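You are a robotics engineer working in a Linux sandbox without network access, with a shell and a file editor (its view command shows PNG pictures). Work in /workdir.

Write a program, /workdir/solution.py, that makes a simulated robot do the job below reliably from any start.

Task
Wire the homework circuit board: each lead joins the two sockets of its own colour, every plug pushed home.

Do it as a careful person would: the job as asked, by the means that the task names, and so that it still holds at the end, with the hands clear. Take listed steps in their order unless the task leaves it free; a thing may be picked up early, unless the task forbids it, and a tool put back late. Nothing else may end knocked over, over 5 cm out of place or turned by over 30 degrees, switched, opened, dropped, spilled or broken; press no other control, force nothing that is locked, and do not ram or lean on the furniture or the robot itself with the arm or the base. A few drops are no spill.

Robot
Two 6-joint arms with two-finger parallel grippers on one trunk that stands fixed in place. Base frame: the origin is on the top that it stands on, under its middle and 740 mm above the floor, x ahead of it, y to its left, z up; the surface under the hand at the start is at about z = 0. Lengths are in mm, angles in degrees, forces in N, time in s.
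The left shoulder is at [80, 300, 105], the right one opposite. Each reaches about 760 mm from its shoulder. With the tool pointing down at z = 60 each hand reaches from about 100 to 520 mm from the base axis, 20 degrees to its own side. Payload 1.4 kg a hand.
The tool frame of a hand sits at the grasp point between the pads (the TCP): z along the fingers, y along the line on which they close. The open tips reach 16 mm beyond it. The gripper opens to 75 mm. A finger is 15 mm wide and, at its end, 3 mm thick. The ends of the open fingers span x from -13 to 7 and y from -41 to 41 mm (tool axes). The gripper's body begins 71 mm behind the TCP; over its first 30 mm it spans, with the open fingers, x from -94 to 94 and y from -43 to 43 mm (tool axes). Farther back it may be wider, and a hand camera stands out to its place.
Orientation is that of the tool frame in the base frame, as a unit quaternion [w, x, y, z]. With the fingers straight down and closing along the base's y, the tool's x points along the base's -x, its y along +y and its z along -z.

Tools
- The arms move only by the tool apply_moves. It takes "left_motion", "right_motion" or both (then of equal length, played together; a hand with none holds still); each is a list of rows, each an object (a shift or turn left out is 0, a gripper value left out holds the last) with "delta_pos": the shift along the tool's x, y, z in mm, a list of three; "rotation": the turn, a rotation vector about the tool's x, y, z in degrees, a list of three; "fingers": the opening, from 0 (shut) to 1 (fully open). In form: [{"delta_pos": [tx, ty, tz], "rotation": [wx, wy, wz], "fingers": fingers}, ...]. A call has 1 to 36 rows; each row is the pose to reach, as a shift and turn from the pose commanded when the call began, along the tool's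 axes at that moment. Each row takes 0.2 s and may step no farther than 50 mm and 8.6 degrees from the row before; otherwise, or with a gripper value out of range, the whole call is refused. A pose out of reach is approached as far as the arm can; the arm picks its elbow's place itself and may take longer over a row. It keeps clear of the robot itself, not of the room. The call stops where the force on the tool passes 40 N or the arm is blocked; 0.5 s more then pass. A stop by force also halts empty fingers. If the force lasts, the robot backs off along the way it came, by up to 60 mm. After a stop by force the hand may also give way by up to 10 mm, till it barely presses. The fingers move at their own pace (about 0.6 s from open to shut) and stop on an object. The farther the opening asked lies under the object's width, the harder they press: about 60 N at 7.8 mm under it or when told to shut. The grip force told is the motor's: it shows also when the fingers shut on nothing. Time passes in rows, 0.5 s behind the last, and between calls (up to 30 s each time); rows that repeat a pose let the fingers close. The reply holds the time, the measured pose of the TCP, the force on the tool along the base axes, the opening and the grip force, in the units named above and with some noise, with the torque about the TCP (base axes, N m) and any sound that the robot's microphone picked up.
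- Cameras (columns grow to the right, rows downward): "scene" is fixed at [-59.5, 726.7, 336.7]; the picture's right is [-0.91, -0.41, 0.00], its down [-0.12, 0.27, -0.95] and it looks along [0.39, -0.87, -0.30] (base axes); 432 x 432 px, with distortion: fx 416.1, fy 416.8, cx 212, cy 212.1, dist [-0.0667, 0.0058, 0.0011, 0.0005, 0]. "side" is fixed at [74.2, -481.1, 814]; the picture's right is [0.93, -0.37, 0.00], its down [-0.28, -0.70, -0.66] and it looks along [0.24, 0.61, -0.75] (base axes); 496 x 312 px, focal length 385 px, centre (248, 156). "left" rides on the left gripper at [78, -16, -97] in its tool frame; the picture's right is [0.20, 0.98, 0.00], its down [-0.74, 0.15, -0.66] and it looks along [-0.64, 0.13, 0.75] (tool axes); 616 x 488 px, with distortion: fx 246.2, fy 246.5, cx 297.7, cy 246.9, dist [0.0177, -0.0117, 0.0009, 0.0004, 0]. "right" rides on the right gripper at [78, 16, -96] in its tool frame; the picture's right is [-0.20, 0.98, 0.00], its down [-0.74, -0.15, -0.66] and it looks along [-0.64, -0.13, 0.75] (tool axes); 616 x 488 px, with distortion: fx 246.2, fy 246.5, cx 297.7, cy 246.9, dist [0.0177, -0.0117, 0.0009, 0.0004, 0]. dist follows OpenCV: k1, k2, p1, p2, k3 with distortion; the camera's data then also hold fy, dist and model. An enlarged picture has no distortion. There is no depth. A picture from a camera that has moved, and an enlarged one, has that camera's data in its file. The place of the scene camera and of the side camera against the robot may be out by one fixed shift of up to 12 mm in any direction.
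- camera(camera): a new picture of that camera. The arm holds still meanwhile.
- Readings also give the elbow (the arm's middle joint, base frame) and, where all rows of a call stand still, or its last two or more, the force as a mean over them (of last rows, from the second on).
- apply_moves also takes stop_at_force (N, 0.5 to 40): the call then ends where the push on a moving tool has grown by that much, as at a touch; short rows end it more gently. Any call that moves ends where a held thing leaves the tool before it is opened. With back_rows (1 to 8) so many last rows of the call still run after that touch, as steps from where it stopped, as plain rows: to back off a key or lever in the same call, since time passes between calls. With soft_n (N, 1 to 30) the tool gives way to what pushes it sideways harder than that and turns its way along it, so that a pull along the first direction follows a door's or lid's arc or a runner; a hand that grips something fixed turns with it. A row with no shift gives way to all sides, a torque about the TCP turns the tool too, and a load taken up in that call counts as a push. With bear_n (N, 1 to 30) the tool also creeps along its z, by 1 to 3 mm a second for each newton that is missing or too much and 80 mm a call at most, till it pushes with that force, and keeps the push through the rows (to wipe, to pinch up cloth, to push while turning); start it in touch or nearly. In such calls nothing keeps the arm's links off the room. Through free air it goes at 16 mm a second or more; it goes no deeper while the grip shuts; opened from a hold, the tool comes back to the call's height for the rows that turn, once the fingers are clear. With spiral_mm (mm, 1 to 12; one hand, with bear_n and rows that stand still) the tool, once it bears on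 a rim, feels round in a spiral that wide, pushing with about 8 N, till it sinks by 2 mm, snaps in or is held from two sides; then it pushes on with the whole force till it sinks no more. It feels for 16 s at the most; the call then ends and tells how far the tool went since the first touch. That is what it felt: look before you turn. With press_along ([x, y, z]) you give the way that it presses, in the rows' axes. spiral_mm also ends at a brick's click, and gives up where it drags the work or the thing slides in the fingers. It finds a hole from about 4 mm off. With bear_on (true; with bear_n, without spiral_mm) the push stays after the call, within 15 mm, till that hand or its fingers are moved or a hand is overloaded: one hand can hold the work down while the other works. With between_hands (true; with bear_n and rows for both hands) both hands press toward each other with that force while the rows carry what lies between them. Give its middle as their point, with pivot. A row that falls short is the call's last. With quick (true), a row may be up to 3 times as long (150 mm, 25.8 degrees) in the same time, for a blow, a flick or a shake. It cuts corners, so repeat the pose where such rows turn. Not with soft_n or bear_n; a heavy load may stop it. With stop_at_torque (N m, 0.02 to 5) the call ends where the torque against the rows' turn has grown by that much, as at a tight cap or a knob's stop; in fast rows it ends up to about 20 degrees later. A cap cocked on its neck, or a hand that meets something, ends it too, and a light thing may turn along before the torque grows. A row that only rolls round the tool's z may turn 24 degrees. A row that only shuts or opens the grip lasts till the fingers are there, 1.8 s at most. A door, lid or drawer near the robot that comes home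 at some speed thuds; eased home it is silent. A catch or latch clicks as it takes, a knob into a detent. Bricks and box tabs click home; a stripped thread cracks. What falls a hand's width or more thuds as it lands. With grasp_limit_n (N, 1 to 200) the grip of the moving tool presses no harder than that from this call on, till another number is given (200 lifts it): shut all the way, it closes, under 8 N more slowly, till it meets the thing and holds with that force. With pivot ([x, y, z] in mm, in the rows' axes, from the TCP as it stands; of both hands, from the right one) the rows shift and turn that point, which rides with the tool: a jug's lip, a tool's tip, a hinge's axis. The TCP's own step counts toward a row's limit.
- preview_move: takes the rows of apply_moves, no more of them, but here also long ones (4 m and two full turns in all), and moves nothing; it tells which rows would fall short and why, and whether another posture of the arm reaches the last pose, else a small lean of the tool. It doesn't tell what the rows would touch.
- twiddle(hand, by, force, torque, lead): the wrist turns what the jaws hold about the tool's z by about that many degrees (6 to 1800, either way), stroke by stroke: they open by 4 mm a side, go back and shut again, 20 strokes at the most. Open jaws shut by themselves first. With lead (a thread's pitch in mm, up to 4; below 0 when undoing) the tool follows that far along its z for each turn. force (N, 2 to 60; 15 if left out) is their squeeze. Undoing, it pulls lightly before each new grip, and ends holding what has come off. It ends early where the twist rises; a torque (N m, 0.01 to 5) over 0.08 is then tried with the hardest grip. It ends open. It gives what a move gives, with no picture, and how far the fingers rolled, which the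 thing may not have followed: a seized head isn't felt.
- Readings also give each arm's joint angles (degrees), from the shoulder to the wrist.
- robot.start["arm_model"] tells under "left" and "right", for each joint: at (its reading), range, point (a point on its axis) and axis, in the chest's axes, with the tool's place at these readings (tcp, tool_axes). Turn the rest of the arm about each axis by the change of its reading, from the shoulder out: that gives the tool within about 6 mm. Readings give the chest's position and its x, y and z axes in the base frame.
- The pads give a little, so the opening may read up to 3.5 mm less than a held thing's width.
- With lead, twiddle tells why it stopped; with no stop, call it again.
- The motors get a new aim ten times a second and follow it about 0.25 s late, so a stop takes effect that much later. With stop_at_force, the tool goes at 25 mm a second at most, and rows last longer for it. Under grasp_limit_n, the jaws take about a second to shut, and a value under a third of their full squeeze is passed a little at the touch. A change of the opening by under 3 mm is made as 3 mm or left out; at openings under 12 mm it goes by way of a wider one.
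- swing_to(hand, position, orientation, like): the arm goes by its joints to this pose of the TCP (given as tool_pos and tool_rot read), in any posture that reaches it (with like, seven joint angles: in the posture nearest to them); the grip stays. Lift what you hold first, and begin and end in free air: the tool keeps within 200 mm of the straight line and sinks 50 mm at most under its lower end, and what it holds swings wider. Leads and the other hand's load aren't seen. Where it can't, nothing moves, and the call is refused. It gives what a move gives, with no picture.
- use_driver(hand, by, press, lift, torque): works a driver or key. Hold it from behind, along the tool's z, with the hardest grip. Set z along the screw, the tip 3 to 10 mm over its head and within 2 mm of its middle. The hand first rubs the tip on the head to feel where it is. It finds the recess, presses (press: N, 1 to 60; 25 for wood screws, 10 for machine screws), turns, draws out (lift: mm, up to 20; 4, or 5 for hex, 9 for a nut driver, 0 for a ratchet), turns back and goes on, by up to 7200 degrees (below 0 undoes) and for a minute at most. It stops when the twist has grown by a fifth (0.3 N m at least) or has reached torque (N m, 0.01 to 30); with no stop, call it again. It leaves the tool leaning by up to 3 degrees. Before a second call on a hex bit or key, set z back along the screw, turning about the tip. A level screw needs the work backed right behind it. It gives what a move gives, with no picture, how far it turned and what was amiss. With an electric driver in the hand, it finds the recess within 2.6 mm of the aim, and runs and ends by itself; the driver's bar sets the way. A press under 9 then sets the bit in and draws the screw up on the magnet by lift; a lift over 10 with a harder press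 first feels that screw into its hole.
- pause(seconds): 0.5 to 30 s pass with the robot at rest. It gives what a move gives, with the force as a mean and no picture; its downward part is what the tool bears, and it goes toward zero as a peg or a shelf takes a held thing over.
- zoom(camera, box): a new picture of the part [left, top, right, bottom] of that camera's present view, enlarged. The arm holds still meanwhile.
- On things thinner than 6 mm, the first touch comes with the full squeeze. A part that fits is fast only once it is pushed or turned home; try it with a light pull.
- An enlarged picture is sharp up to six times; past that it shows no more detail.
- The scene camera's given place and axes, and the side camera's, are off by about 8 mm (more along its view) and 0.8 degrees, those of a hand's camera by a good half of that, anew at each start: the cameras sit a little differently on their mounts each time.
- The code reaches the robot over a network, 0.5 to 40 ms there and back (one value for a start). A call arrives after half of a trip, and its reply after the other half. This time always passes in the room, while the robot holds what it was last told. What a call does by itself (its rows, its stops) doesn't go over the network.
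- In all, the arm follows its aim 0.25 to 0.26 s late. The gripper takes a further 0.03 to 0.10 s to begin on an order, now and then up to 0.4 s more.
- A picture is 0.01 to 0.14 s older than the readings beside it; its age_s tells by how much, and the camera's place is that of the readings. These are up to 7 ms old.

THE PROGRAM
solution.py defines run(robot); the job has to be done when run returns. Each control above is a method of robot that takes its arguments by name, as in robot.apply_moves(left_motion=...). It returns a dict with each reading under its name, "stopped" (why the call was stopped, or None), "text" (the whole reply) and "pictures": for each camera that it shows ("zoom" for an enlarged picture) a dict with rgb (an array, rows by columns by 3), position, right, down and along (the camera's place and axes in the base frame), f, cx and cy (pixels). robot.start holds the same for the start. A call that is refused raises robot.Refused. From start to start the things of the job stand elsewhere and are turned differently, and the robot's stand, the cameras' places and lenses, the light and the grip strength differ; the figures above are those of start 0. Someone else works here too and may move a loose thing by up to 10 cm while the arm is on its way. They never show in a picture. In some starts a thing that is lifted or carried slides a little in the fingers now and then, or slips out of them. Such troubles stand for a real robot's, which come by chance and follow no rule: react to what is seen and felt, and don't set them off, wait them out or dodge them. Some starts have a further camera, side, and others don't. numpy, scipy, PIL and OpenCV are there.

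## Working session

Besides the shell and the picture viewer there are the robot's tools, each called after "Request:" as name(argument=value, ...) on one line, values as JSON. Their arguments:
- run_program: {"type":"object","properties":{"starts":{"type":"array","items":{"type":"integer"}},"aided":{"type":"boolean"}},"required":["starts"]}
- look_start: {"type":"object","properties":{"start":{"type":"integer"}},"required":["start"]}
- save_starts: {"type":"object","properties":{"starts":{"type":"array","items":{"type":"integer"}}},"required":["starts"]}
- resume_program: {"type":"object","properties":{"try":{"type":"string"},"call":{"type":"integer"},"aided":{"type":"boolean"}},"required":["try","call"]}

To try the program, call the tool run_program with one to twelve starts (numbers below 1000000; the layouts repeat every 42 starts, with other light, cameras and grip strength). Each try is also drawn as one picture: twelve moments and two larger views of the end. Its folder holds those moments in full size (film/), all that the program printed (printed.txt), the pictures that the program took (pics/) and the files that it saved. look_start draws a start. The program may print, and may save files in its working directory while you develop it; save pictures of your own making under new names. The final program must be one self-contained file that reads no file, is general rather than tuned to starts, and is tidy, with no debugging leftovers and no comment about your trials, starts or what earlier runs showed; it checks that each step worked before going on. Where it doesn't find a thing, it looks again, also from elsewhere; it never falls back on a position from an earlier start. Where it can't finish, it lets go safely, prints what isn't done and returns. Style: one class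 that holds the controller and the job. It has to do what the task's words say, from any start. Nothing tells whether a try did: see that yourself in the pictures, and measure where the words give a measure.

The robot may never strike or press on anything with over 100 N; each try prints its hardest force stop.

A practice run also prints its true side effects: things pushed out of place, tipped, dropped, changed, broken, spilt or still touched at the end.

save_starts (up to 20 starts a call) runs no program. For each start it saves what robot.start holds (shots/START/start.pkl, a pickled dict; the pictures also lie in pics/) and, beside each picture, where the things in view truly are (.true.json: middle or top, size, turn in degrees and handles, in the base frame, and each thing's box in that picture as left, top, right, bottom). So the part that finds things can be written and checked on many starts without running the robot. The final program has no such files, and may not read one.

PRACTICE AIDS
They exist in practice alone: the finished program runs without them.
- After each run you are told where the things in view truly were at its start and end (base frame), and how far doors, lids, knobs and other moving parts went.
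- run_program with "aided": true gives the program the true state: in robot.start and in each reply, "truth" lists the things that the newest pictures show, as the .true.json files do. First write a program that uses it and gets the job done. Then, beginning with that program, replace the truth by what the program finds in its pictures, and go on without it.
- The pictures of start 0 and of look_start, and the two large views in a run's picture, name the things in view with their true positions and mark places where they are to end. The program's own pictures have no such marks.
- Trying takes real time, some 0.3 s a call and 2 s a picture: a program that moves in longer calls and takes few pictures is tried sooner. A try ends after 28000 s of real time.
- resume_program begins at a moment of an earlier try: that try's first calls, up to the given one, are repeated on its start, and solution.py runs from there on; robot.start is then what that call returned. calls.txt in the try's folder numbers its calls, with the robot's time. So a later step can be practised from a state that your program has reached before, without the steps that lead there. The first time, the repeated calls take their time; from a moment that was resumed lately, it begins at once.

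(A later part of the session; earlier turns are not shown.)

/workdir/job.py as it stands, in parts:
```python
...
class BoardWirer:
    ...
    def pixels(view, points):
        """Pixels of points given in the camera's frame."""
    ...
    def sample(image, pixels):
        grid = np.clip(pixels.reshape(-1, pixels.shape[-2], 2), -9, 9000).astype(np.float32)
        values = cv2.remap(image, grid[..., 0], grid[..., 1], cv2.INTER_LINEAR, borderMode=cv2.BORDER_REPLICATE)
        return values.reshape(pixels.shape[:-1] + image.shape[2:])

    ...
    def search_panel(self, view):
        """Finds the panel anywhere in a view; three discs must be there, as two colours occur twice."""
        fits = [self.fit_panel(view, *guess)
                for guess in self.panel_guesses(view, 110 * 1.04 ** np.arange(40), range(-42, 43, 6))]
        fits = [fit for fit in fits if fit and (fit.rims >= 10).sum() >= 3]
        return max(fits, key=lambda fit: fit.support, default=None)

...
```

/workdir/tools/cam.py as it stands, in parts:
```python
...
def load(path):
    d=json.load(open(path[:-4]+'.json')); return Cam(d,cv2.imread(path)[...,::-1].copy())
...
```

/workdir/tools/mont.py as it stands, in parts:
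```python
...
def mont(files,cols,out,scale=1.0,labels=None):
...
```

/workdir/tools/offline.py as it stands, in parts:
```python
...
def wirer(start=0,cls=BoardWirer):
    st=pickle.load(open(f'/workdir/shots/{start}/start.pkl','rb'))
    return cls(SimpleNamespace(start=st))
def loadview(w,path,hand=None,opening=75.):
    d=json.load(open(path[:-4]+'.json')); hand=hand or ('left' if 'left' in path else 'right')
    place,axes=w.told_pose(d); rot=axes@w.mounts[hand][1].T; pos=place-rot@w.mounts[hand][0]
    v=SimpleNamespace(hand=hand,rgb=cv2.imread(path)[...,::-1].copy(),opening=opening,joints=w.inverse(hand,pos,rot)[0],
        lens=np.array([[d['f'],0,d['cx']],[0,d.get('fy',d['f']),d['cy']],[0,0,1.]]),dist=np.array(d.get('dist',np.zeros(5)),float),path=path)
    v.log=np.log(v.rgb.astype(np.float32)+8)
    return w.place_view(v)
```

```bash
cd /workdir; cat src/50_plugs.py tools/dev.py tools/exp010.py tools/offline.py
```

```text
    # ------------------------------------------------------------------ seeing plugs

    def hidden(self, view, board=True):
        """The pixels taken up by the hand's own fingers, and by the board."""
        pos, rot = view.tool
        pad = self.FINGER_OUTLINE[:5]
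        root = np.array([(6, 0, -10.5), (6, 7.2, -10.5), (-29.2, 0, -14), (-29.2, 8, -14), (6, 0, -52), (6, 26, -52),
                         (-60, 0, -45), (-60, 45, -45)])
        solids = [pos + ((part + (0, view.opening / 2, 0)) * (1, side, 1)) @ rot.T
                  for part in (pad, root) for side in (-1, 1)]
        solids.append(pos + self.corners((-95, -80, -71), (0, 80, -56)) @ rot.T)
        if board:
            origin, axes = self.panel()
            solids += [origin + self.corners(low, high) @ axes.T
                       for low, high in (((-2, -173, -44), (100, 173, 38)), ((20, -150, 0), (80, 150, 80)))]
        mask = np.zeros(view.rgb.shape[:2], np.uint8)
        for solid in solids:
            local = (np.linspace(solid[:, None], solid, 8).reshape(-1, 3) - view.origin) @ view.axes
            local = local[local[:, 2] > 0.3 * np.linalg.norm(local, axis=1)]
            if len(local) > 2:
                cv2.fillConvexPoly(mask, cv2.convexHull(np.int32(self.pixels(view, local))), 1)
        return cv2.dilate(mask, np.ones((int(view.lens[0, 0] / 60),) * 2, np.uint8)) > 0

    @staticmethod
    def corners(low, high):
        return np.array(np.meshgrid(*zip(low, high)), float).reshape(3, -1).T

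    def paint(self, view, distance, board=True):
        """Gives a view maps of how much each pixel looks like each lead (0 to 1), and of what is hidden."""
        scale = view.lens[0, 0] / distance
        log = cv2.GaussianBlur(view.log, (0, 0), 0.5 + 0.12 * scale)
        tint, hidden, window = self.tint(log)[..., :2], self.hidden(view, board), (int(26 * scale) | 1,) * 2
        dark = cv2.morphologyEx(np.where(hidden, 0, log[..., 0]), cv2.MORPH_CLOSE, np.ones(window)) - log[..., 0]
        pale = ~hidden & (np.abs(tint - (0.1, -0.2)) < 0.3).all(-1) & (dark < 0.4)
        weight = pale.astype(np.float32)[..., None] + np.zeros(2, np.float32)
        usual = np.median(tint[pale], axis=0) if pale.any() else np.zeros(2, np.float32)
        ground = (cv2.blur(tint * weight, window) + 0.05 * usual) / (cv2.blur(weight, window) + 0.05)
        red, blue = np.moveaxis(tint - ground, -1, 0)
        maps = {"yellow": (-blue - 0.18) / 0.5, "red": (red - 0.3) / 0.55, "blue": (blue - red - 0.4) / 0.8}
        maps = {name: np.clip(level, 0, 1) for name, level in maps.items()}
        # Black plastic is greyer than a shadow on the table, as well as darker.
        black = np.minimum((dark + 4 * np.minimum(blue - red, 0.25) - 0.55) / 0.9, (dark - 0.15) / 0.4)
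        coloured = cv2.dilate(sum(maps.values()), np.ones((2 * int(1 + 0.3 * scale) + 1,) * 2))
        maps["black"] = np.clip(black, 0, 1) * np.clip(1.3 - 3 * coloured, 0, 1)
        glint = cv2.getStructuringElement(cv2.MORPH_ELLIPSE, (int(3.5 * scale) | 1,) * 2)
        view.maps = {name: cv2.morphologyEx(level, cv2.MORPH_CLOSE, glint) for name, level in maps.items()}
        view.hidden, view.pale = hidden.astype(np.float32), pale.astype(np.float32)
        return view

    def silhouette(self, centre, axis, eye):
        """Points on the outline of barrels as seen from the eye, and the outward directions there."""
        side = self.unit(np.cross(axis, eye - centre))[..., None, :]
        axis, centre = axis[..., None, :], centre[..., None, :]
        near = np.cross(side, axis)
        along = np.linspace(-12, 12, 9)[:, None]
        points = [centre + along * axis + sign * self.RADIUS * side for sign in (-1, 1)]
        normals = [sign * side + 0 * along for sign in (-1, 1)]
        for end, angles in ((self.FRONT, np.linspace(-60, 60, 7)), (self.REAR, [-66, -54, -42, 42, 54, 66])):
            angles = np.radians(angles)[:, None]
            sight = self.unit(eye - centre - end * axis)
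            facing = (sight * axis).sum(-1, keepdims=True) * np.sign(end)
            bulge = -near * np.where(facing > 0, 1, -1)
            points.append(centre + end * axis + (self.RADIUS - 0.3) * (np.sin(angles) * side + np.cos(angles) * bulge))
            normals.append(self.unit(np.sin(angles) * np.abs(facing) * side
                                     + np.cos(angles) * np.sign(end) * np.cross(sight, side)))
        return np.concatenate(points, -2), np.concatenate(normals, -2)

    def level(self, view, colour, points):
        """How much the view shows a colour at these points, and whether it can tell."""
        pixels = self.project(view, points)
        return self.sample(view.maps[colour], pixels), self.inside(view, pixels) & (self.sample(view.hidden, pixels) < 0.5)

    def plug_score(self, view, colour, centre, axis):
        """How well plugs at these poses match the view: outline, filling, and a cord at the rear alone."""
        points, normals = self.silhouette(centre, axis, view.origin)
        inner, seen = self.level(view, colour, points - 1.8 * normals)
        outer, free = self.level(view, colour, points + 1.8 * normals)
        outline = np.where(seen & free, inner - outer, 0.3).mean(-1)
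        side = self.unit(np.cross(axis, view.origin - centre))
        ends = []
        for sign in (-1, 1):
            strip = centre[..., None, None, :] + (sign * np.arange(22, 43, 5)[:, None, None] * axis[..., None, None, :]
                                                  + np.arange(-3, 4, 1.5)[:, None] * side[..., None, None, :])
            level, seen = self.level(view, colour, strip)
            ends.append(np.where(seen, level, 0.4).max(-1).mean(-1))
        return outline + 0.3 * (ends[0] - ends[1]), ends[0] - ends[1]

    def fit_plug(self, view, colour, place, spread, reaches=(4.0, 2.5, 1.5)):
        """Fits a barrel's outline. Place gives its centre and axis from parameters whose spread is known."""
        change, prior = np.zeros(len(spread)), np.diag(np.array(spread, float) ** -2)
        for reach in reaches:
            points, normals = self.silhouette(*place(change), view.origin)
            offsets = np.linspace(-reach - 0.8, reach + 0.8, 2 * int(5 * reach) + 9)
            levels, seen = self.level(view, colour, points[:, None] + offsets[:, None] * normals[:, None])
            drop = (levels[:, :-8] - levels[:, 8:]) * seen[:, :-8] * seen[:, 8:]
            drop *= 1 - 0.3 * np.abs(offsets[4:-4]) / reach
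            close = np.abs(np.arange(drop.shape[1]) - drop.argmax(1)[:, None]) <= 6
            weights = np.maximum(drop - 0.6 * drop.max(1, keepdims=True), 0) * close + 1e-9
            sights = self.unit(points + (weights @ offsets[4:-4] / weights.sum(1))[:, None] * normals - view.origin)
            across = self.unit(normals - sights * (normals * sights).sum(1, keepdims=True))
            found = drop.max(1) > 0.2
            for step in range(3):
                miss, jac = self.jacobian(lambda c: ((self.silhouette(*place(c), view.origin)[0] - view.origin)
                                                     * across).sum(1), change)
                weights = 4 * found / (1 + (miss / max(0.6, reach / (1 + step))) ** 2) ** 2
                information = jac.T @ (jac * weights[:, None]) + prior
                change -= np.linalg.solve(information, jac.T @ (weights * miss) + prior @ change)
        centre, axis = place(change)
        return SimpleNamespace(colour=colour, centre=centre, axis=axis, change=change, cov=np.linalg.inv(information),
                               support=(found & (np.abs(miss) < 0.9)).mean(), visible=seen[:, seen.shape[1] // 2].mean())

    def fit_lying(self, view, colour, centre, axis):
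        """Fits a plug that lies on the table, or on a cord, near this pose."""
        heading, start = self.bearing(axis), np.r_[centre[:2], self.RADIUS]

        def place(change):
            return start + change[:3], self.unit(self.towards(heading + change[3]) + self.UP * np.radians(change[4]))

        return self.fit_plug(view, colour, place, (10, 10, 0.7, 20, 1.5))

    def spot_plugs(self, view, colours=None):
        """All plugs that lie on the table in a view."""
        found = []
        unfit = (self.unit(view.origin - self.table_grid)[..., 2] < 0.33) | (self.foot_distance(self.table_grid) < 12)
        for colour in colours or view.maps:
            level, seen = self.level(view, colour, self.table_grid + (0, 0, self.RADIUS))
            depth = cv2.distanceTransform(np.uint8(seen & (level > 0.4)), cv2.DIST_L2, 5) * self.CELL
            depth[unfit] = 0
            for _ in range(8):
                cell = np.unravel_index(depth.argmax(), depth.shape)
                if depth[cell] < 4.0:
                    break
                seed = self.table_grid[cell] + (0, 0, self.RADIUS)
                axes = self.towards(np.arange(0.0, 360, 10))[:, None, None]
                centres = seed + np.arange(-12, 13, 2)[:, None, None] * axes + np.arange(-3, 4, 1.5)[:, None] * np.cross(self.UP, axes)
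                axes = np.broadcast_to(axes, centres.shape)
                best = np.unravel_index(self.plug_score(view, colour, centres, axes)[0].argmax(), centres.shape[:-1])
                plug = self.fit_lying(view, colour, centres[best], axes[best])
                plug.score, plug.lead = self.plug_score(view, colour, plug.centre, plug.axis)
                ring = self.project(view, plug.centre + 24 * self.towards(np.arange(0.0, 360, 15)))
                good = (plug.score > 0.5 and plug.support > max(0.45, 0.6 * plug.visible)
                        and self.sample(view.pale + 0.5 * view.hidden, ring).mean() > 0.3)
                depth[np.linalg.norm(self.table_grid[..., :2] - seed[:2], axis=-1) < 7] = 0
                if good and all(self.segment_distance(plug.centre, other, -14, 14) > 9 for other in found):
                    depth[self.segment_distance(self.table_grid + (0, 0, self.RADIUS), plug, -18, 18) < 8] = 0
                    plug.range = np.linalg.norm(plug.centre - view.origin) ** 2 / view.origin[2] / view.lens[0, 0]
                    found.append(plug)
        return found

    @staticmethod
    def segment_distance(points, plug, rear, front):
        """Distance from points to a stretch of a plug's axis."""
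        along = np.clip((points - plug.centre) @ plug.axis, rear, front)
        return np.linalg.norm(points - plug.centre - along[..., None] * plug.axis, axis=-1)

"""dev helpers (not part of the final program)"""
import sys, time, pickle, traceback
import numpy as np
sys.path.insert(0,'/workdir'); sys.path.insert(0,'/workdir/tools')
np.set_printoptions(precision=1,suppress=True,linewidth=170)
from job import BoardWirer
class Dev(BoardWirer):
    def __init__(s,robot):
        s.truth={}; s.views=[]; s.ncall=0
        outer=s
        class Wrap:
            start=robot.start; Refused=robot.Refused
            def __getattr__(w,name):
                f=getattr(robot,name)
                def g(**k):
                    outer.ncall+=1
                    r=f(**k); outer.note(r); return r
                return g
        s.note(robot.start)
        super().__init__(Wrap())
    def note(s,r):
        if 'truth' in r and r['truth']:
            t=r['truth']; t=t['things'] if isinstance(t,dict) else t
            s.last_truth=t
            for th in t:
                if 'board' in th['name']: s.truth['board']=th
    def true_panel(s):
        b=s.truth.get('board')
        if b is None: return None
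        yaw=b['yaw']+90; return np.r_[b['centre'][:2],44.]+s.turn([0,0,yaw])@[-50,0,0],yaw
    def true_plugs(s):
        out=[]
        for th in getattr(s,'last_truth',[]):
            if 'banana' in th['name']:
                d=s.towards(np.array(th['yaw']+90.)); out.append((th['name'].split()[0],np.array(th['centre'])-4*d,d,th['tilt']))
        return out
    def report(s,tag=''):
        tp=s.true_panel(); sd=np.sqrt(np.diag(s.cov))
        print(f'[{s.ncall}] {tag} panel',s.state[-4:],'sd',sd[-4:],'true',tp)
        for i,h in enumerate(s.HANDS):
            b=s.state[i*18:i*18+18]; print('   ',h,'off',b[:6],'cam',b[6:9],b[9:12],'sag',b[12:15],'base',b[15:18],'| sd',sd[i*18:i*18+12])
import sys; sys.path.insert(0,'/workdir/tools')
from dev import *
from types import SimpleNamespace
class T(Dev):
    def say(s,tag,h):
        r=s.reading; p,R=s.pose(h)
        print(f'[{s.ncall}] {tag} pos',p,'w',r[h+'_width'],'grip',r[h+'_finger_force'],'F',r[h+'_ft_force'],'stop',r['stopped'],{k:v for k,v in r.items() if not k.startswith(('left_','right_','chest','text','pictures','truth','time','stopped'))})
    def grip_pose(s,c,d,tilt,flip=0):
        hd=s.bearing(d)+flip; R=s.attitude(hd,tilt); low=(s.FINGER_OUTLINE@R.T)[:,2].min()
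        p=c-(2.5+.18*tilt)*s.towards(hd); p[2]=-low; return p,R
    def close_look(s,h,colour,c,d,half=32):
        v=SimpleNamespace(hand=h,joints=s.joints(h),lens=np.array([[246.2,0,297.7],[0,246.5,246.9],[0,0,1]]),dist=np.zeros(5)); s.place_view(v)
        u=s.project(v,c); dist=np.linalg.norm(c-v.origin); k=max(41,half*246/dist)
        v=s.snap(h,[u[0]-1.262*k,u[1]-k,u[0]+1.262*k,u[1]+k]); return s.paint(v,dist,board=False)
    def grasp(s,h,colour,c,d,tilt,flip=0):
        p,R=s.grip_pose(c,d,tilt,flip); s.travel(h,p+[0,0,45],R,opening=60.)
        v=s.close_look(h,colour,c,d,45); pl=min(s.spot_plugs(v,[colour]),key=lambda q:np.linalg.norm(q.centre-c))
        print('hover',pl.centre,s.bearing(pl.axis),pl.score,pl.support)
        p,R=s.grip_pose(pl.centre,pl.axis,tilt,flip); s.move(h,p+[0,0,18],R,opening=26.); s.say('above',h)
        s.move(h,p+[0,0,5],R,stride=8); s.say('5 above',h); print('want',p)
        r=s.command('apply_moves',**{h+'_motion':[{}]*6},bear_n=4,press_along=(R.T@[0,0,-1]).tolist()); s.say('bear',h); print(r['text'][:300])
        v=s.close_look(h,colour,pl.centre,pl.axis); q=s.fit_lying(v,colour,pl.centre,pl.axis); P,Q=v.tool
        print('touch',q.centre,s.bearing(q.axis),q.support,'in tool',(q.centre-P)@Q,q.axis@Q*100)
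        s.command('apply_moves',**{h+'_motion':[{'fingers':0}]*3}); s.say('closed',h)
        s.close_look(h,colour,pl.centre,pl.axis)
        P,Q=s.pose(h); held=((q.centre-P)@Q*[1,0,1],s.unit(q.axis@Q*[1,0,1]))
        s.shift(h,[0,0,40.]); s.say('lifted',h); P,Q=s.pose(h)
        s.close_look(h,colour,P+Q@held[0],Q@held[1]); print('truth',[(a,b,s.bearing(c),t) for a,b,c,t in s.true_plugs() if a==colour])
        return held
def run(robot):
    w=T(robot)
    try:
        for h in w.HANDS: w.leave_start(h)
        w.park('right'); w.calibrate('left'); h='left'
        w.travel(h,np.array([300,200,160.]),w.attitude(-10,4)); v=w.snap(h); pl=w.spot_plugs(w.paint(v,v.origin[2]),['black'])
        a=max(pl,key=lambda p:p.centre[0]*(p.score>.7)); print(a.centre,a.axis)
        held=w.grasp(h,'black',a.centre,a.axis,0,0)
        c=np.array([370,320,6.]); d=w.towards(np.array(0.)); p,R=w.grip_pose(c,d,0,0)
        w.travel(h,p+[0,0,30],R,stride=20); w.move(h,p+[0,0,4],R,stride=8)
        w.command('apply_moves',left_motion=[{}]*6,bear_n=3,press_along=(R.T@[0,0,-1]).tolist()); w.say('down',h)
        w.close_look(h,'black',c,d); w.set_jaws(h,26); w.close_look(h,'black',c,d); w.shift(h,[0,0,45.]); w.set_jaws(h,60)
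        v=w.close_look(h,'black',c,d,60); a=min(w.spot_plugs(v,['black']),key=lambda q:np.linalg.norm(q.centre-c)); print('laid',a.centre,w.bearing(a.axis))
        held=w.grasp(h,'black',a.centre,a.axis,35,0)
        def ins(gap):
            o,A=w.panel(); R=w.attitude(w.state[-1],35); R=w.align(R@held[1],A[:,0])@R
            return w.socket(3)-A[:,0]*(gap+30)-R@held[0],R
        w.travel(h,*ins(35),stride=20)
        for gap in (12,12):
            v=w.snap(h); f=w.see_panel(v); print('fit',f and (f.support,f.rims),w.state[-4:]); w.move(h,*ins(gap),stride=8)
            P,Q=w.pose(h); o,A=w.panel(); print('tip',(P+Q@(held[0]+30*held[1])-w.socket(3))@A)
        w.close_look(h,'black',P+Q@held[0],Q@held[1])
        w.move(h,*ins(3),stride=5); w.say('near',h)
        for k in range(3):
            r=w.command('apply_moves',left_motion=[{}]*8,bear_n=(8,18,28)[k],press_along=held[1].tolist(),**({'spiral_mm':4} if k==0 else {})); w.say('push',h); print(r['text'][:400])
            P,Q=w.pose(h); print('tip',(P+Q@(held[0]+30*held[1])-w.socket(3))@A)
            v=w.snap(h); f=w.fit_panel(v,*w.panel()); 
            if f: print('panel moved',(v.origin+v.axes@f.origin-o)@A,w.bearing(v.axes@f.axes[:,0])-w.state[-1])
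            print(w.true_panel(),[(a,b,s_,t) for a,b,s_,t in w.true_plugs() if a=='black'])
        w.set_jaws(h,26); w.shift(h,np.array([-20,0,50.])); w.set_jaws(h,70); w.close_look(h,'black',w.socket(3)-14*A[:,0],d,50); w.snap(h)
        print(w.true_panel(),[(a,b,s_,t) for a,b,s_,t in w.true_plugs() if a=='black'])
    except Exception: traceback.print_exc(file=sys.stdout)
"""replay saved pictures as views"""
import sys,glob,json,pickle,cv2,numpy as np
sys.path.insert(0,'/workdir'); sys.path.insert(0,'/workdir/tools')
from types import SimpleNamespace
from job import BoardWirer
np.set_printoptions(precision=1,suppress=True,linewidth=170)
def wirer(start=0,cls=BoardWirer):
    st=pickle.load(open(f'/workdir/shots/{start}/start.pkl','rb'))
    return cls(SimpleNamespace(start=st))
def loadview(w,path,hand=None,opening=75.):
    d=json.load(open(path[:-4]+'.json')); hand=hand or ('left' if 'left' in path else 'right')
    place,axes=w.told_pose(d); rot=axes@w.mounts[hand][1].T; pos=place-rot@w.mounts[hand][0]
    v=SimpleNamespace(hand=hand,rgb=cv2.imread(path)[...,::-1].copy(),opening=opening,joints=w.inverse(hand,pos,rot)[0],
        lens=np.array([[d['f'],0,d['cx']],[0,d.get('fy',d['f']),d['cy']],[0,0,1.]]),dist=np.array(d.get('dist',np.zeros(5)),float),path=path)
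    v.log=np.log(v.rgb.astype(np.float32)+8)
    return w.place_view(v)
```

View /workdir/start0/pics/000_side.png

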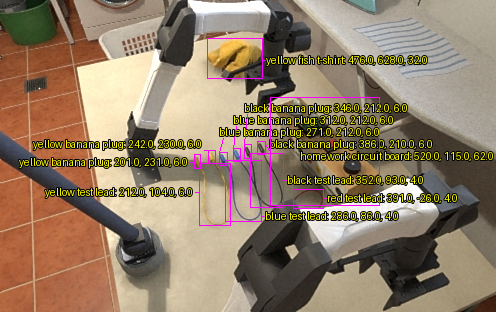

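```bash
cd /workdir; cat solution.py; ls runs/011_start0 runs/011_start0/pics runs/010_start0; cat runs/010_start0/printed.txt | cut -c1-420 | tail -50
```

```text
import sys; sys.path.insert(0,'/workdir/tools')
from dev import *
def run(robot):
    w=Dev(robot); log=[]
    try:
        for h in w.HANDS: w.leave_start(h)
        h='left'; rng=np.random.default_rng(0)
        for tilt,pos in ((30,[370,390,40.]),(0,[280,400,40.])):
            w.travel(h,np.array(pos),w.attitude(10,tilt),opening=0.)
            w.command('pause',seconds=1)
            aim=w.joints(h); base=aim.copy()
            def go(q,n=4):
                nonlocal aim
                o,A=w.forward(h,aim); P,R=w.forward(h,np.linspace(aim,q,n+1)[1:])
                rows=[{'delta_pos':a.tolist(),'rotation':b.tolist()} for a,b in zip((P-o)@A,w.turn_vector(A.T@R))]
                r=w.command('apply_moves',left_motion=rows+rows[-1:]*3); aim=q.copy()
                log.append((tilt,aim.copy(),w.joints(h),r['left_ft_force'],r.get('left_mean force'),r['left_ft_torque'],r['stopped']))
                if r['stopped']: print(r['stopped']); aim=w.joints(h)
            for k in range(8): go(base+rng.uniform(-1,1,6)*[1,.5,.5,.5,2,2])
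            P,R=w.forward(h,base)
            for dz in (10,20,25,30,35,40,50,60):
                q=w.inverse(h,P-[0,0,dz],R,base)[0]; go(q)
            for k in range(16): go(q+rng.uniform(-1,1,6)*[1,.7,.7,3,4,4])
            go(base)
        v=w.snap(h)
        w.park('left'); w.find_board('right')
        o,A=w.panel(); w.travel('right',o*[1,1,0]+A@[-110,-120,260.],w.attitude(30,33)); w.snap('right')
    except Exception: traceback.print_exc(file=sys.stdout)
    pickle.dump(log,open('log.pkl','wb'))
runs/010_start0:
calls.txt
film
film.png
pics
printed.txt
solution.py

runs/011_start0:
calls.txt
film
film.png
log.pkl
pics
printed.txt
solution.py

runs/011_start0/pics:
000_left.json
000_left.png
000_right.json
000_right.png
000_scene.json
000_scene.png
000_side.json
000_side.png
096_left.json
096_left.png
100_right.json
100_right.png
102_right.json
102_right.png
tip [-11.    0.    0.4]
[57] near pos [420.4 121.5  54.5] w 10.9 grip 60.0 F [-1.9, 0.5, -1.0] stop None {"left joints allow a turn about the tool's z of": [160.0, -80.0]}
[58] push pos [434.1 124.7  57. ] w 10.9 grip 60.3 F [2.6, -1.5, -0.9] stop stopped in row 8 (left hand): it sank and bears again, or is held from two sides; the commanded pose is now the measured one {"left joints allow a turn about the tool's z of": [150.0, -90.0], 'the left tool went since the first touch': [11.1, 2.6, 1.6]}
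time_s: 78.0
left_tool_pos: [444.3, 120.9, 61.8]
left_tool_rot: [0.285, -0.049, 0.957, 0.004]
left_ft_force: [2.6, -1.5, -0.9]
left_mean force: [-11.2, 2.05, 4.93]
left_ft_torque: [0.04, 0.05, 0.01]
left_width: 10.9
left_finger_force: 60.3
left_joint angles: [28.7, 17.1, 0.0, 102.1, 31.9, 107.0, 30.2]
left_elbow: [145.9, 252.9, 356.9]
right_tool_pos: [270.6, -400.5, 189.8]
right_tool_rot: [0.169, 
tip [ 9.3  0.9 -0.5]
panel moved [1.2 0.9 0.1] 0.25183359947825146
(array([470.5, 108. ,  44. ]), 8.0) [('black', array([370.2, 188.2,   7. ]), array([ 1. , -0.3, -0. ]), 84), ('black', array([449. , 125.7,  45. ]), array([1. , 0.1, 0. ]), 89)]
[60] push pos [438.2 126.5  59.2] w 10.9 grip 60.1 F [-14.7, -0.3, 5.6] stop None {"left joints allow a turn about the tool's z of": [150.0, -90.0]}
time_s: 80.2
left_tool_pos: [448.6, 122.9, 63.0]
left_tool_rot: [0.239, -0.045, 0.97, 0.007]
left_ft_force: [-14.7, -0.3, 5.6]
left_mean force: [-13.38, 1.65, 2.89]
left_ft_torque: [0.04, -0.91, 0.44]
left_width: 10.9
left_finger_force: 60.1
left_joint angles: [27.1, 21.5, 0.0, 94.2, 40.2, 104.0, 29.4]
left_elbow: [164.0, 247.1, 350.9]
right_tool_pos: [270.6, -400.5, 189.8]
right_tool_rot: [0.169,
tip [12.1  2.1 -1.4]
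panel moved [4.1 2.  1.3] 0.3426418533028457
(array([471.5, 108. ,  44. ]), 8.0) [('black', array([370.2, 188.2,   7. ]), array([ 1. , -0.3, -0. ]), 84), ('black', array([450. , 125.8,  48. ]), array([1. , 0.1, 0. ]), 87)]
[62] push pos [450.6 130.9  67.3] w 10.9 grip 60.0 F [-19.5, 0.4, 12.0] stop None {"left joints allow a turn about the tool's z of": [150.0, -90.0]}
time_s: 82.3
left_tool_pos: [461.1, 127.9, 70.1]
left_tool_rot: [0.193, -0.03, 0.981, 0.014]
left_ft_force: [-19.5, 0.4, 12.0]
left_mean force: [-21.79, 1.95, 8.3]
left_ft_torque: [-0.11, -1.01, 0.36]
left_width: 10.9
left_finger_force: 60.0
left_joint angles: [25.0, 27.7, 0.0, 82.5, 50.4, 101.3, 26.6]
left_elbow: [189.0, 239.9, 339.0]
right_tool_pos: [270.6, -400.5, 189.8]
right_tool_rot: [0.169,
tip [23.3  4.5  3.8]
(array([482.4, 110.9,  44. ]), 7.0) [('black', array([370.2, 188.2,   7. ]), array([ 1. , -0.3, -0. ]), 84), ('black', array([460. , 131.2,  57. ]), array([ 1. , -0.1, -0. ]), 82)]
(array([479.3, 112.8,  44. ]), 6.0) [('black', array([370.2, 188.3,   7. ]), array([ 0.9, -0.3, -0. ]), 84), ('black', array([458. , 131.7,  45. ]), array([1. , 0.1, 0. ]), 89)]
```

View /workdir/runs/011_start0/pics/102_right.png

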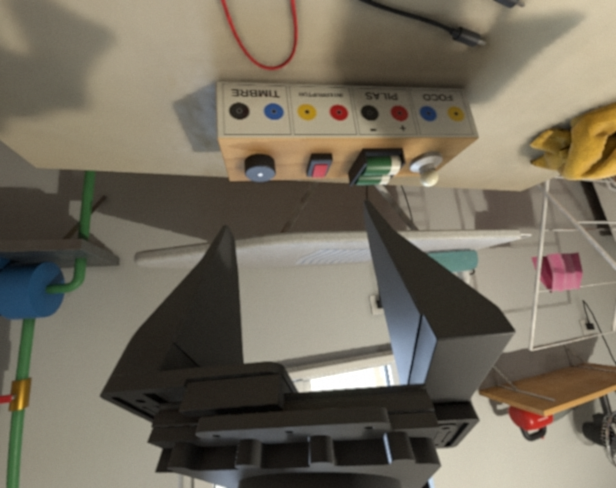

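```bash
cd /workdir; python3 - <<'E'
import json,glob
for f in sorted(glob.glob('shots/0/pics/*.true.json'))[:4]:
    d=json.load(open(f)); t=d['things'] if isinstance(d,dict) else d
    print(f)
    for th in t: print('  ',{k:v for k,v in th.items() if k!='box'})
    break
E
ls shots | tr '\n' ' '
```

```text
shots/0/pics/000_left.true.json
   {'name': 'yellow test lead', 'centre': [212.0, 104.0, 6.0], 'corners': [[212.0, 16.0, 2.0], [242.0, 206.0, 6.0], [200.0, 208.0, 6.0], [177.0, 24.0, 2.0]], 'top_z': 11.0}
   {'name': 'yellow banana plug', 'centre': [201.0, 231.0, 6.0], 'size': [12.0, 12.0, 52.0], 'yaw': -1.0, 'tilt': 90, 'foot_top_z': [-2.0, 15.0]}
   {'name': 'yellow banana plug', 'centre': [242.0, 230.0, 6.0], 'size': [12.0, 12.0, 52.0], 'yaw': -1.0, 'tilt': 90, 'foot_top_z': [-3.0, 15.0]}
   {'name': 'blue test lead', 'centre': [286.0, 86.0, 4.0], 'corners': [[290.0, 0.0, 2.0], [312.0, 188.0, 6.0], [271.0, 188.0, 6.0], [256.0, 6.0, 2.0]], 'top_z': 8.0}
   {'name': 'blue banana plug', 'centre': [271.0, 212.0, 6.0], 'size': [12.0, 12.0, 52.0], 'yaw': 0.0, 'tilt': 90, 'foot_top_z': [-3.0, 15.0]}
   {'name': 'blue banana plug', 'centre': [312.0, 212.0, 6.0], 'size': [12.0, 12.0, 52.0], 'yaw': 0.0, 'tilt': 90, 'foot_top_z': [-2.0, 15.0]}
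   {'name': 'red test lead', 'centre': [391.0, -26.0, 4.0], 'corners': [[320.0, -87.0, 6.0], [466.0, -10.0, 2.0], [450.0, 22.0, 2.0], [299.0, -51.0, 6.0]], 'top_z': 8.0}
   {'name': 'black test lead', 'centre': [352.0, 93.0, 4.0], 'corners': [[360.0, 16.0, 2.0], [385.0, 186.0, 6.0], [344.0, 189.0, 6.0], [322.0, 22.0, 5.0]], 'top_z': 6.0}
   {'name': 'black banana plug', 'centre': [346.0, 212.0, 6.0], 'size': [12.0, 12.0, 52.0], 'yaw': -3.0, 'tilt': 90, 'foot_top_z': [-2.0, 15.0]}
   {'name': 'black banana plug', 'centre': [386.0, 210.0, 6.0], 'size': [12.0, 12.0, 52.0], 'yaw': -3.0, 'tilt': 90, 'foot_top_z': [-2.0, 15.0]}
   {'name': 'homework circuit board', 'centre': [520.0, 115.0, 62.0], 'size': [340.0, 100.0, 124.0], 'yaw': -82.0, 'tilt': 0, 'foot_top_z': [0.0, 124.0]}
   {'name': 'yellow fish t-shirt', 'centre': [476.0, 628.0, 32.0], 'corners': [[523.0, 530.0, 11.0], [574.0, 684.0, 7.0], [386.0, 708.0, 3.0], [399.0, 576.0, 3.0]], 'top_z': 103.0, 'own_corners': [[458.0, 619.0, 21.0], [479.0, 613.0, 1.0], [495.0, 688.0, 1.0], [500.0, 523.0, 8.0]], 'lies_open': 0.19, 'neck': [538.0, 624.0, 1.0]}
0 1 10 11 12 13 14 15 16 17 18 19 2 20 21 22 23 24 25 26 27 28 29 3 4 5 6 7 8 9 
```

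```bash
cd /workdir; ls runs/010_start0/pics/*.png | tr '\n' ' ' | sed 's#runs/010_start0/pics/##g'; cat tools/mont.py; tail -5 runs/010_start0/calls.txt | cut -c1-200
```

```text
000_left.png 000_right.png 000_scene.png 000_side.png 008_left.png 011_left.png 013_left.png 016_left.png 018_left.png 020_left.png 023_left.png 025_left.png 028_zoom.png 032_zoom.png 035_zoom.png 037_zoom.png 042_zoom.png 044_zoom.png 048_zoom.png 050_zoom.png 055_zoom.png 057_zoom.png 060_zoom.png 062_left.png 065_left.png 067_zoom.png 071_left.png 073_left.png 075_left.png 080_zoom.png 081_left.png import sys,cv2,numpy as np
def mont(files,cols,out,scale=1.0,labels=None):
    ims=[cv2.imread(f) if isinstance(f,str) else f for f in files]
    ims=[cv2.resize(i,None,fx=scale,fy=scale,interpolation=cv2.INTER_AREA if scale<1 else cv2.INTER_CUBIC) for i in ims]
    h=max(i.shape[0] for i in ims); w=max(i.shape[1] for i in ims)
    rows=(len(ims)+cols-1)//cols
    M=np.zeros((rows*h,cols*w,3),np.uint8)
    for k,i in enumerate(ims):
        r,c=divmod(k,cols); M[r*h:r*h+i.shape[0],c*w:c*w+i.shape[1]]=i
        lab=labels[k] if labels else (files[k] if isinstance(files[k],str) else str(k))
        cv2.putText(M,lab[-34:],(c*w+3,r*h+14),cv2.FONT_HERSHEY_SIMPLEX,0.45,(0,255,255),1)
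    cv2.imwrite(out,M)
if __name__=='__main__':
    mont(sys.argv[4:],int(sys.argv[2]),sys.argv[1],float(sys.argv[3]))
64 83.5 s apply_moves
65 84.8 s apply_moves
66 85.9 s apply_moves
67 85.9 s zoom
68 86.0 s camera
```

```bash
cd /workdir; P=runs/010_start0/pics; python3 tools/mont.py viz/m.png 3 0.7 $P/055_zoom.png $P/057_zoom.png $P/060_zoom.png $P/062_left.png $P/065_left.png $P/067_zoom.png $P/071_left.png $P/080_zoom.png $P/081_left.png
```

```text
(no output)
```

View /workdir/viz/m.png

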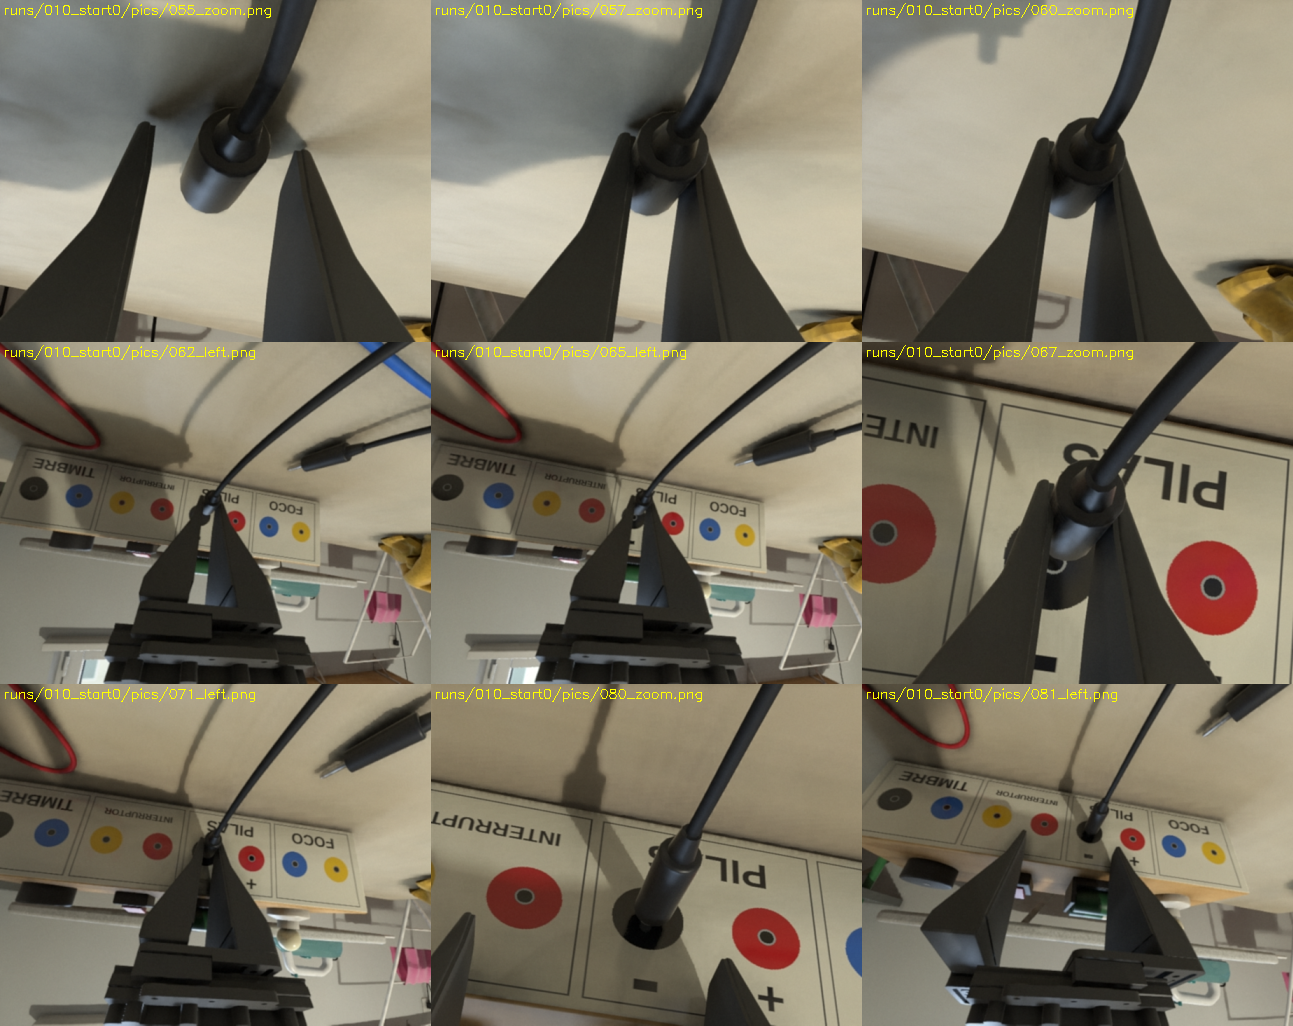

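```bash
cd /workdir; cat > /tmp/top.py <<'E'
import sys; sys.path.insert(0,'/workdir/tools')
from offline import *
from mont import mont
w=wirer(0); ims=[]
for p in ['runs/011_start0/pics/102_right.png','runs/011_start0/pics/100_right.png','runs/010_start0/pics/008_left.png','runs/010_start0/pics/011_left.png']:
    v=loadview(w,p); f=w.search_panel(v)
    if f is None: print('none',p); continue
    print(p,f.support,(-f.origin@f.axes))
    X,Y=np.meshgrid(np.arange(130,-20,-1/3),np.arange(190,-190,-1/3),indexing='ij')
    P=np.stack([X,Y,36+0*X],-1)@f.axes.T+f.origin
    im=w.sample(v.rgb,w.pixels(v,P))[...,::-1].copy()
    for y in range(-180,181,20): 
        cv2.line(im,((190-y)*3,440),((190-y)*3,450),(0,255,0),1); cv2.putText(im,str(y),((190-y)*3-12,436),0,0.35,(0,255,0),1)
    for x in range(0,121,20): 
        cv2.line(im,(0,(130-x)*3),(1140,(130-x)*3),(0,255,0),1) if x in(0,100) else None; cv2.putText(im,str(x),(2,(130-x)*3+4),0,0.35,(0,255,0),1)
    ims.append(im)
mont(ims[:3],1,'viz/m.png',1.0)
E
python3 /tmp/top.py
```

```text
runs/011_start0/pics/102_right.png 173 [-246.8 -130.   235.6]
runs/011_start0/pics/100_right.png 144 [-365.9 -206.9  240.6]
runs/010_start0/pics/008_left.png 186 [-313.3  100.   218.4]
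runs/010_start0/pics/011_left.png 158 [-244.1  -99.   152.9]
```

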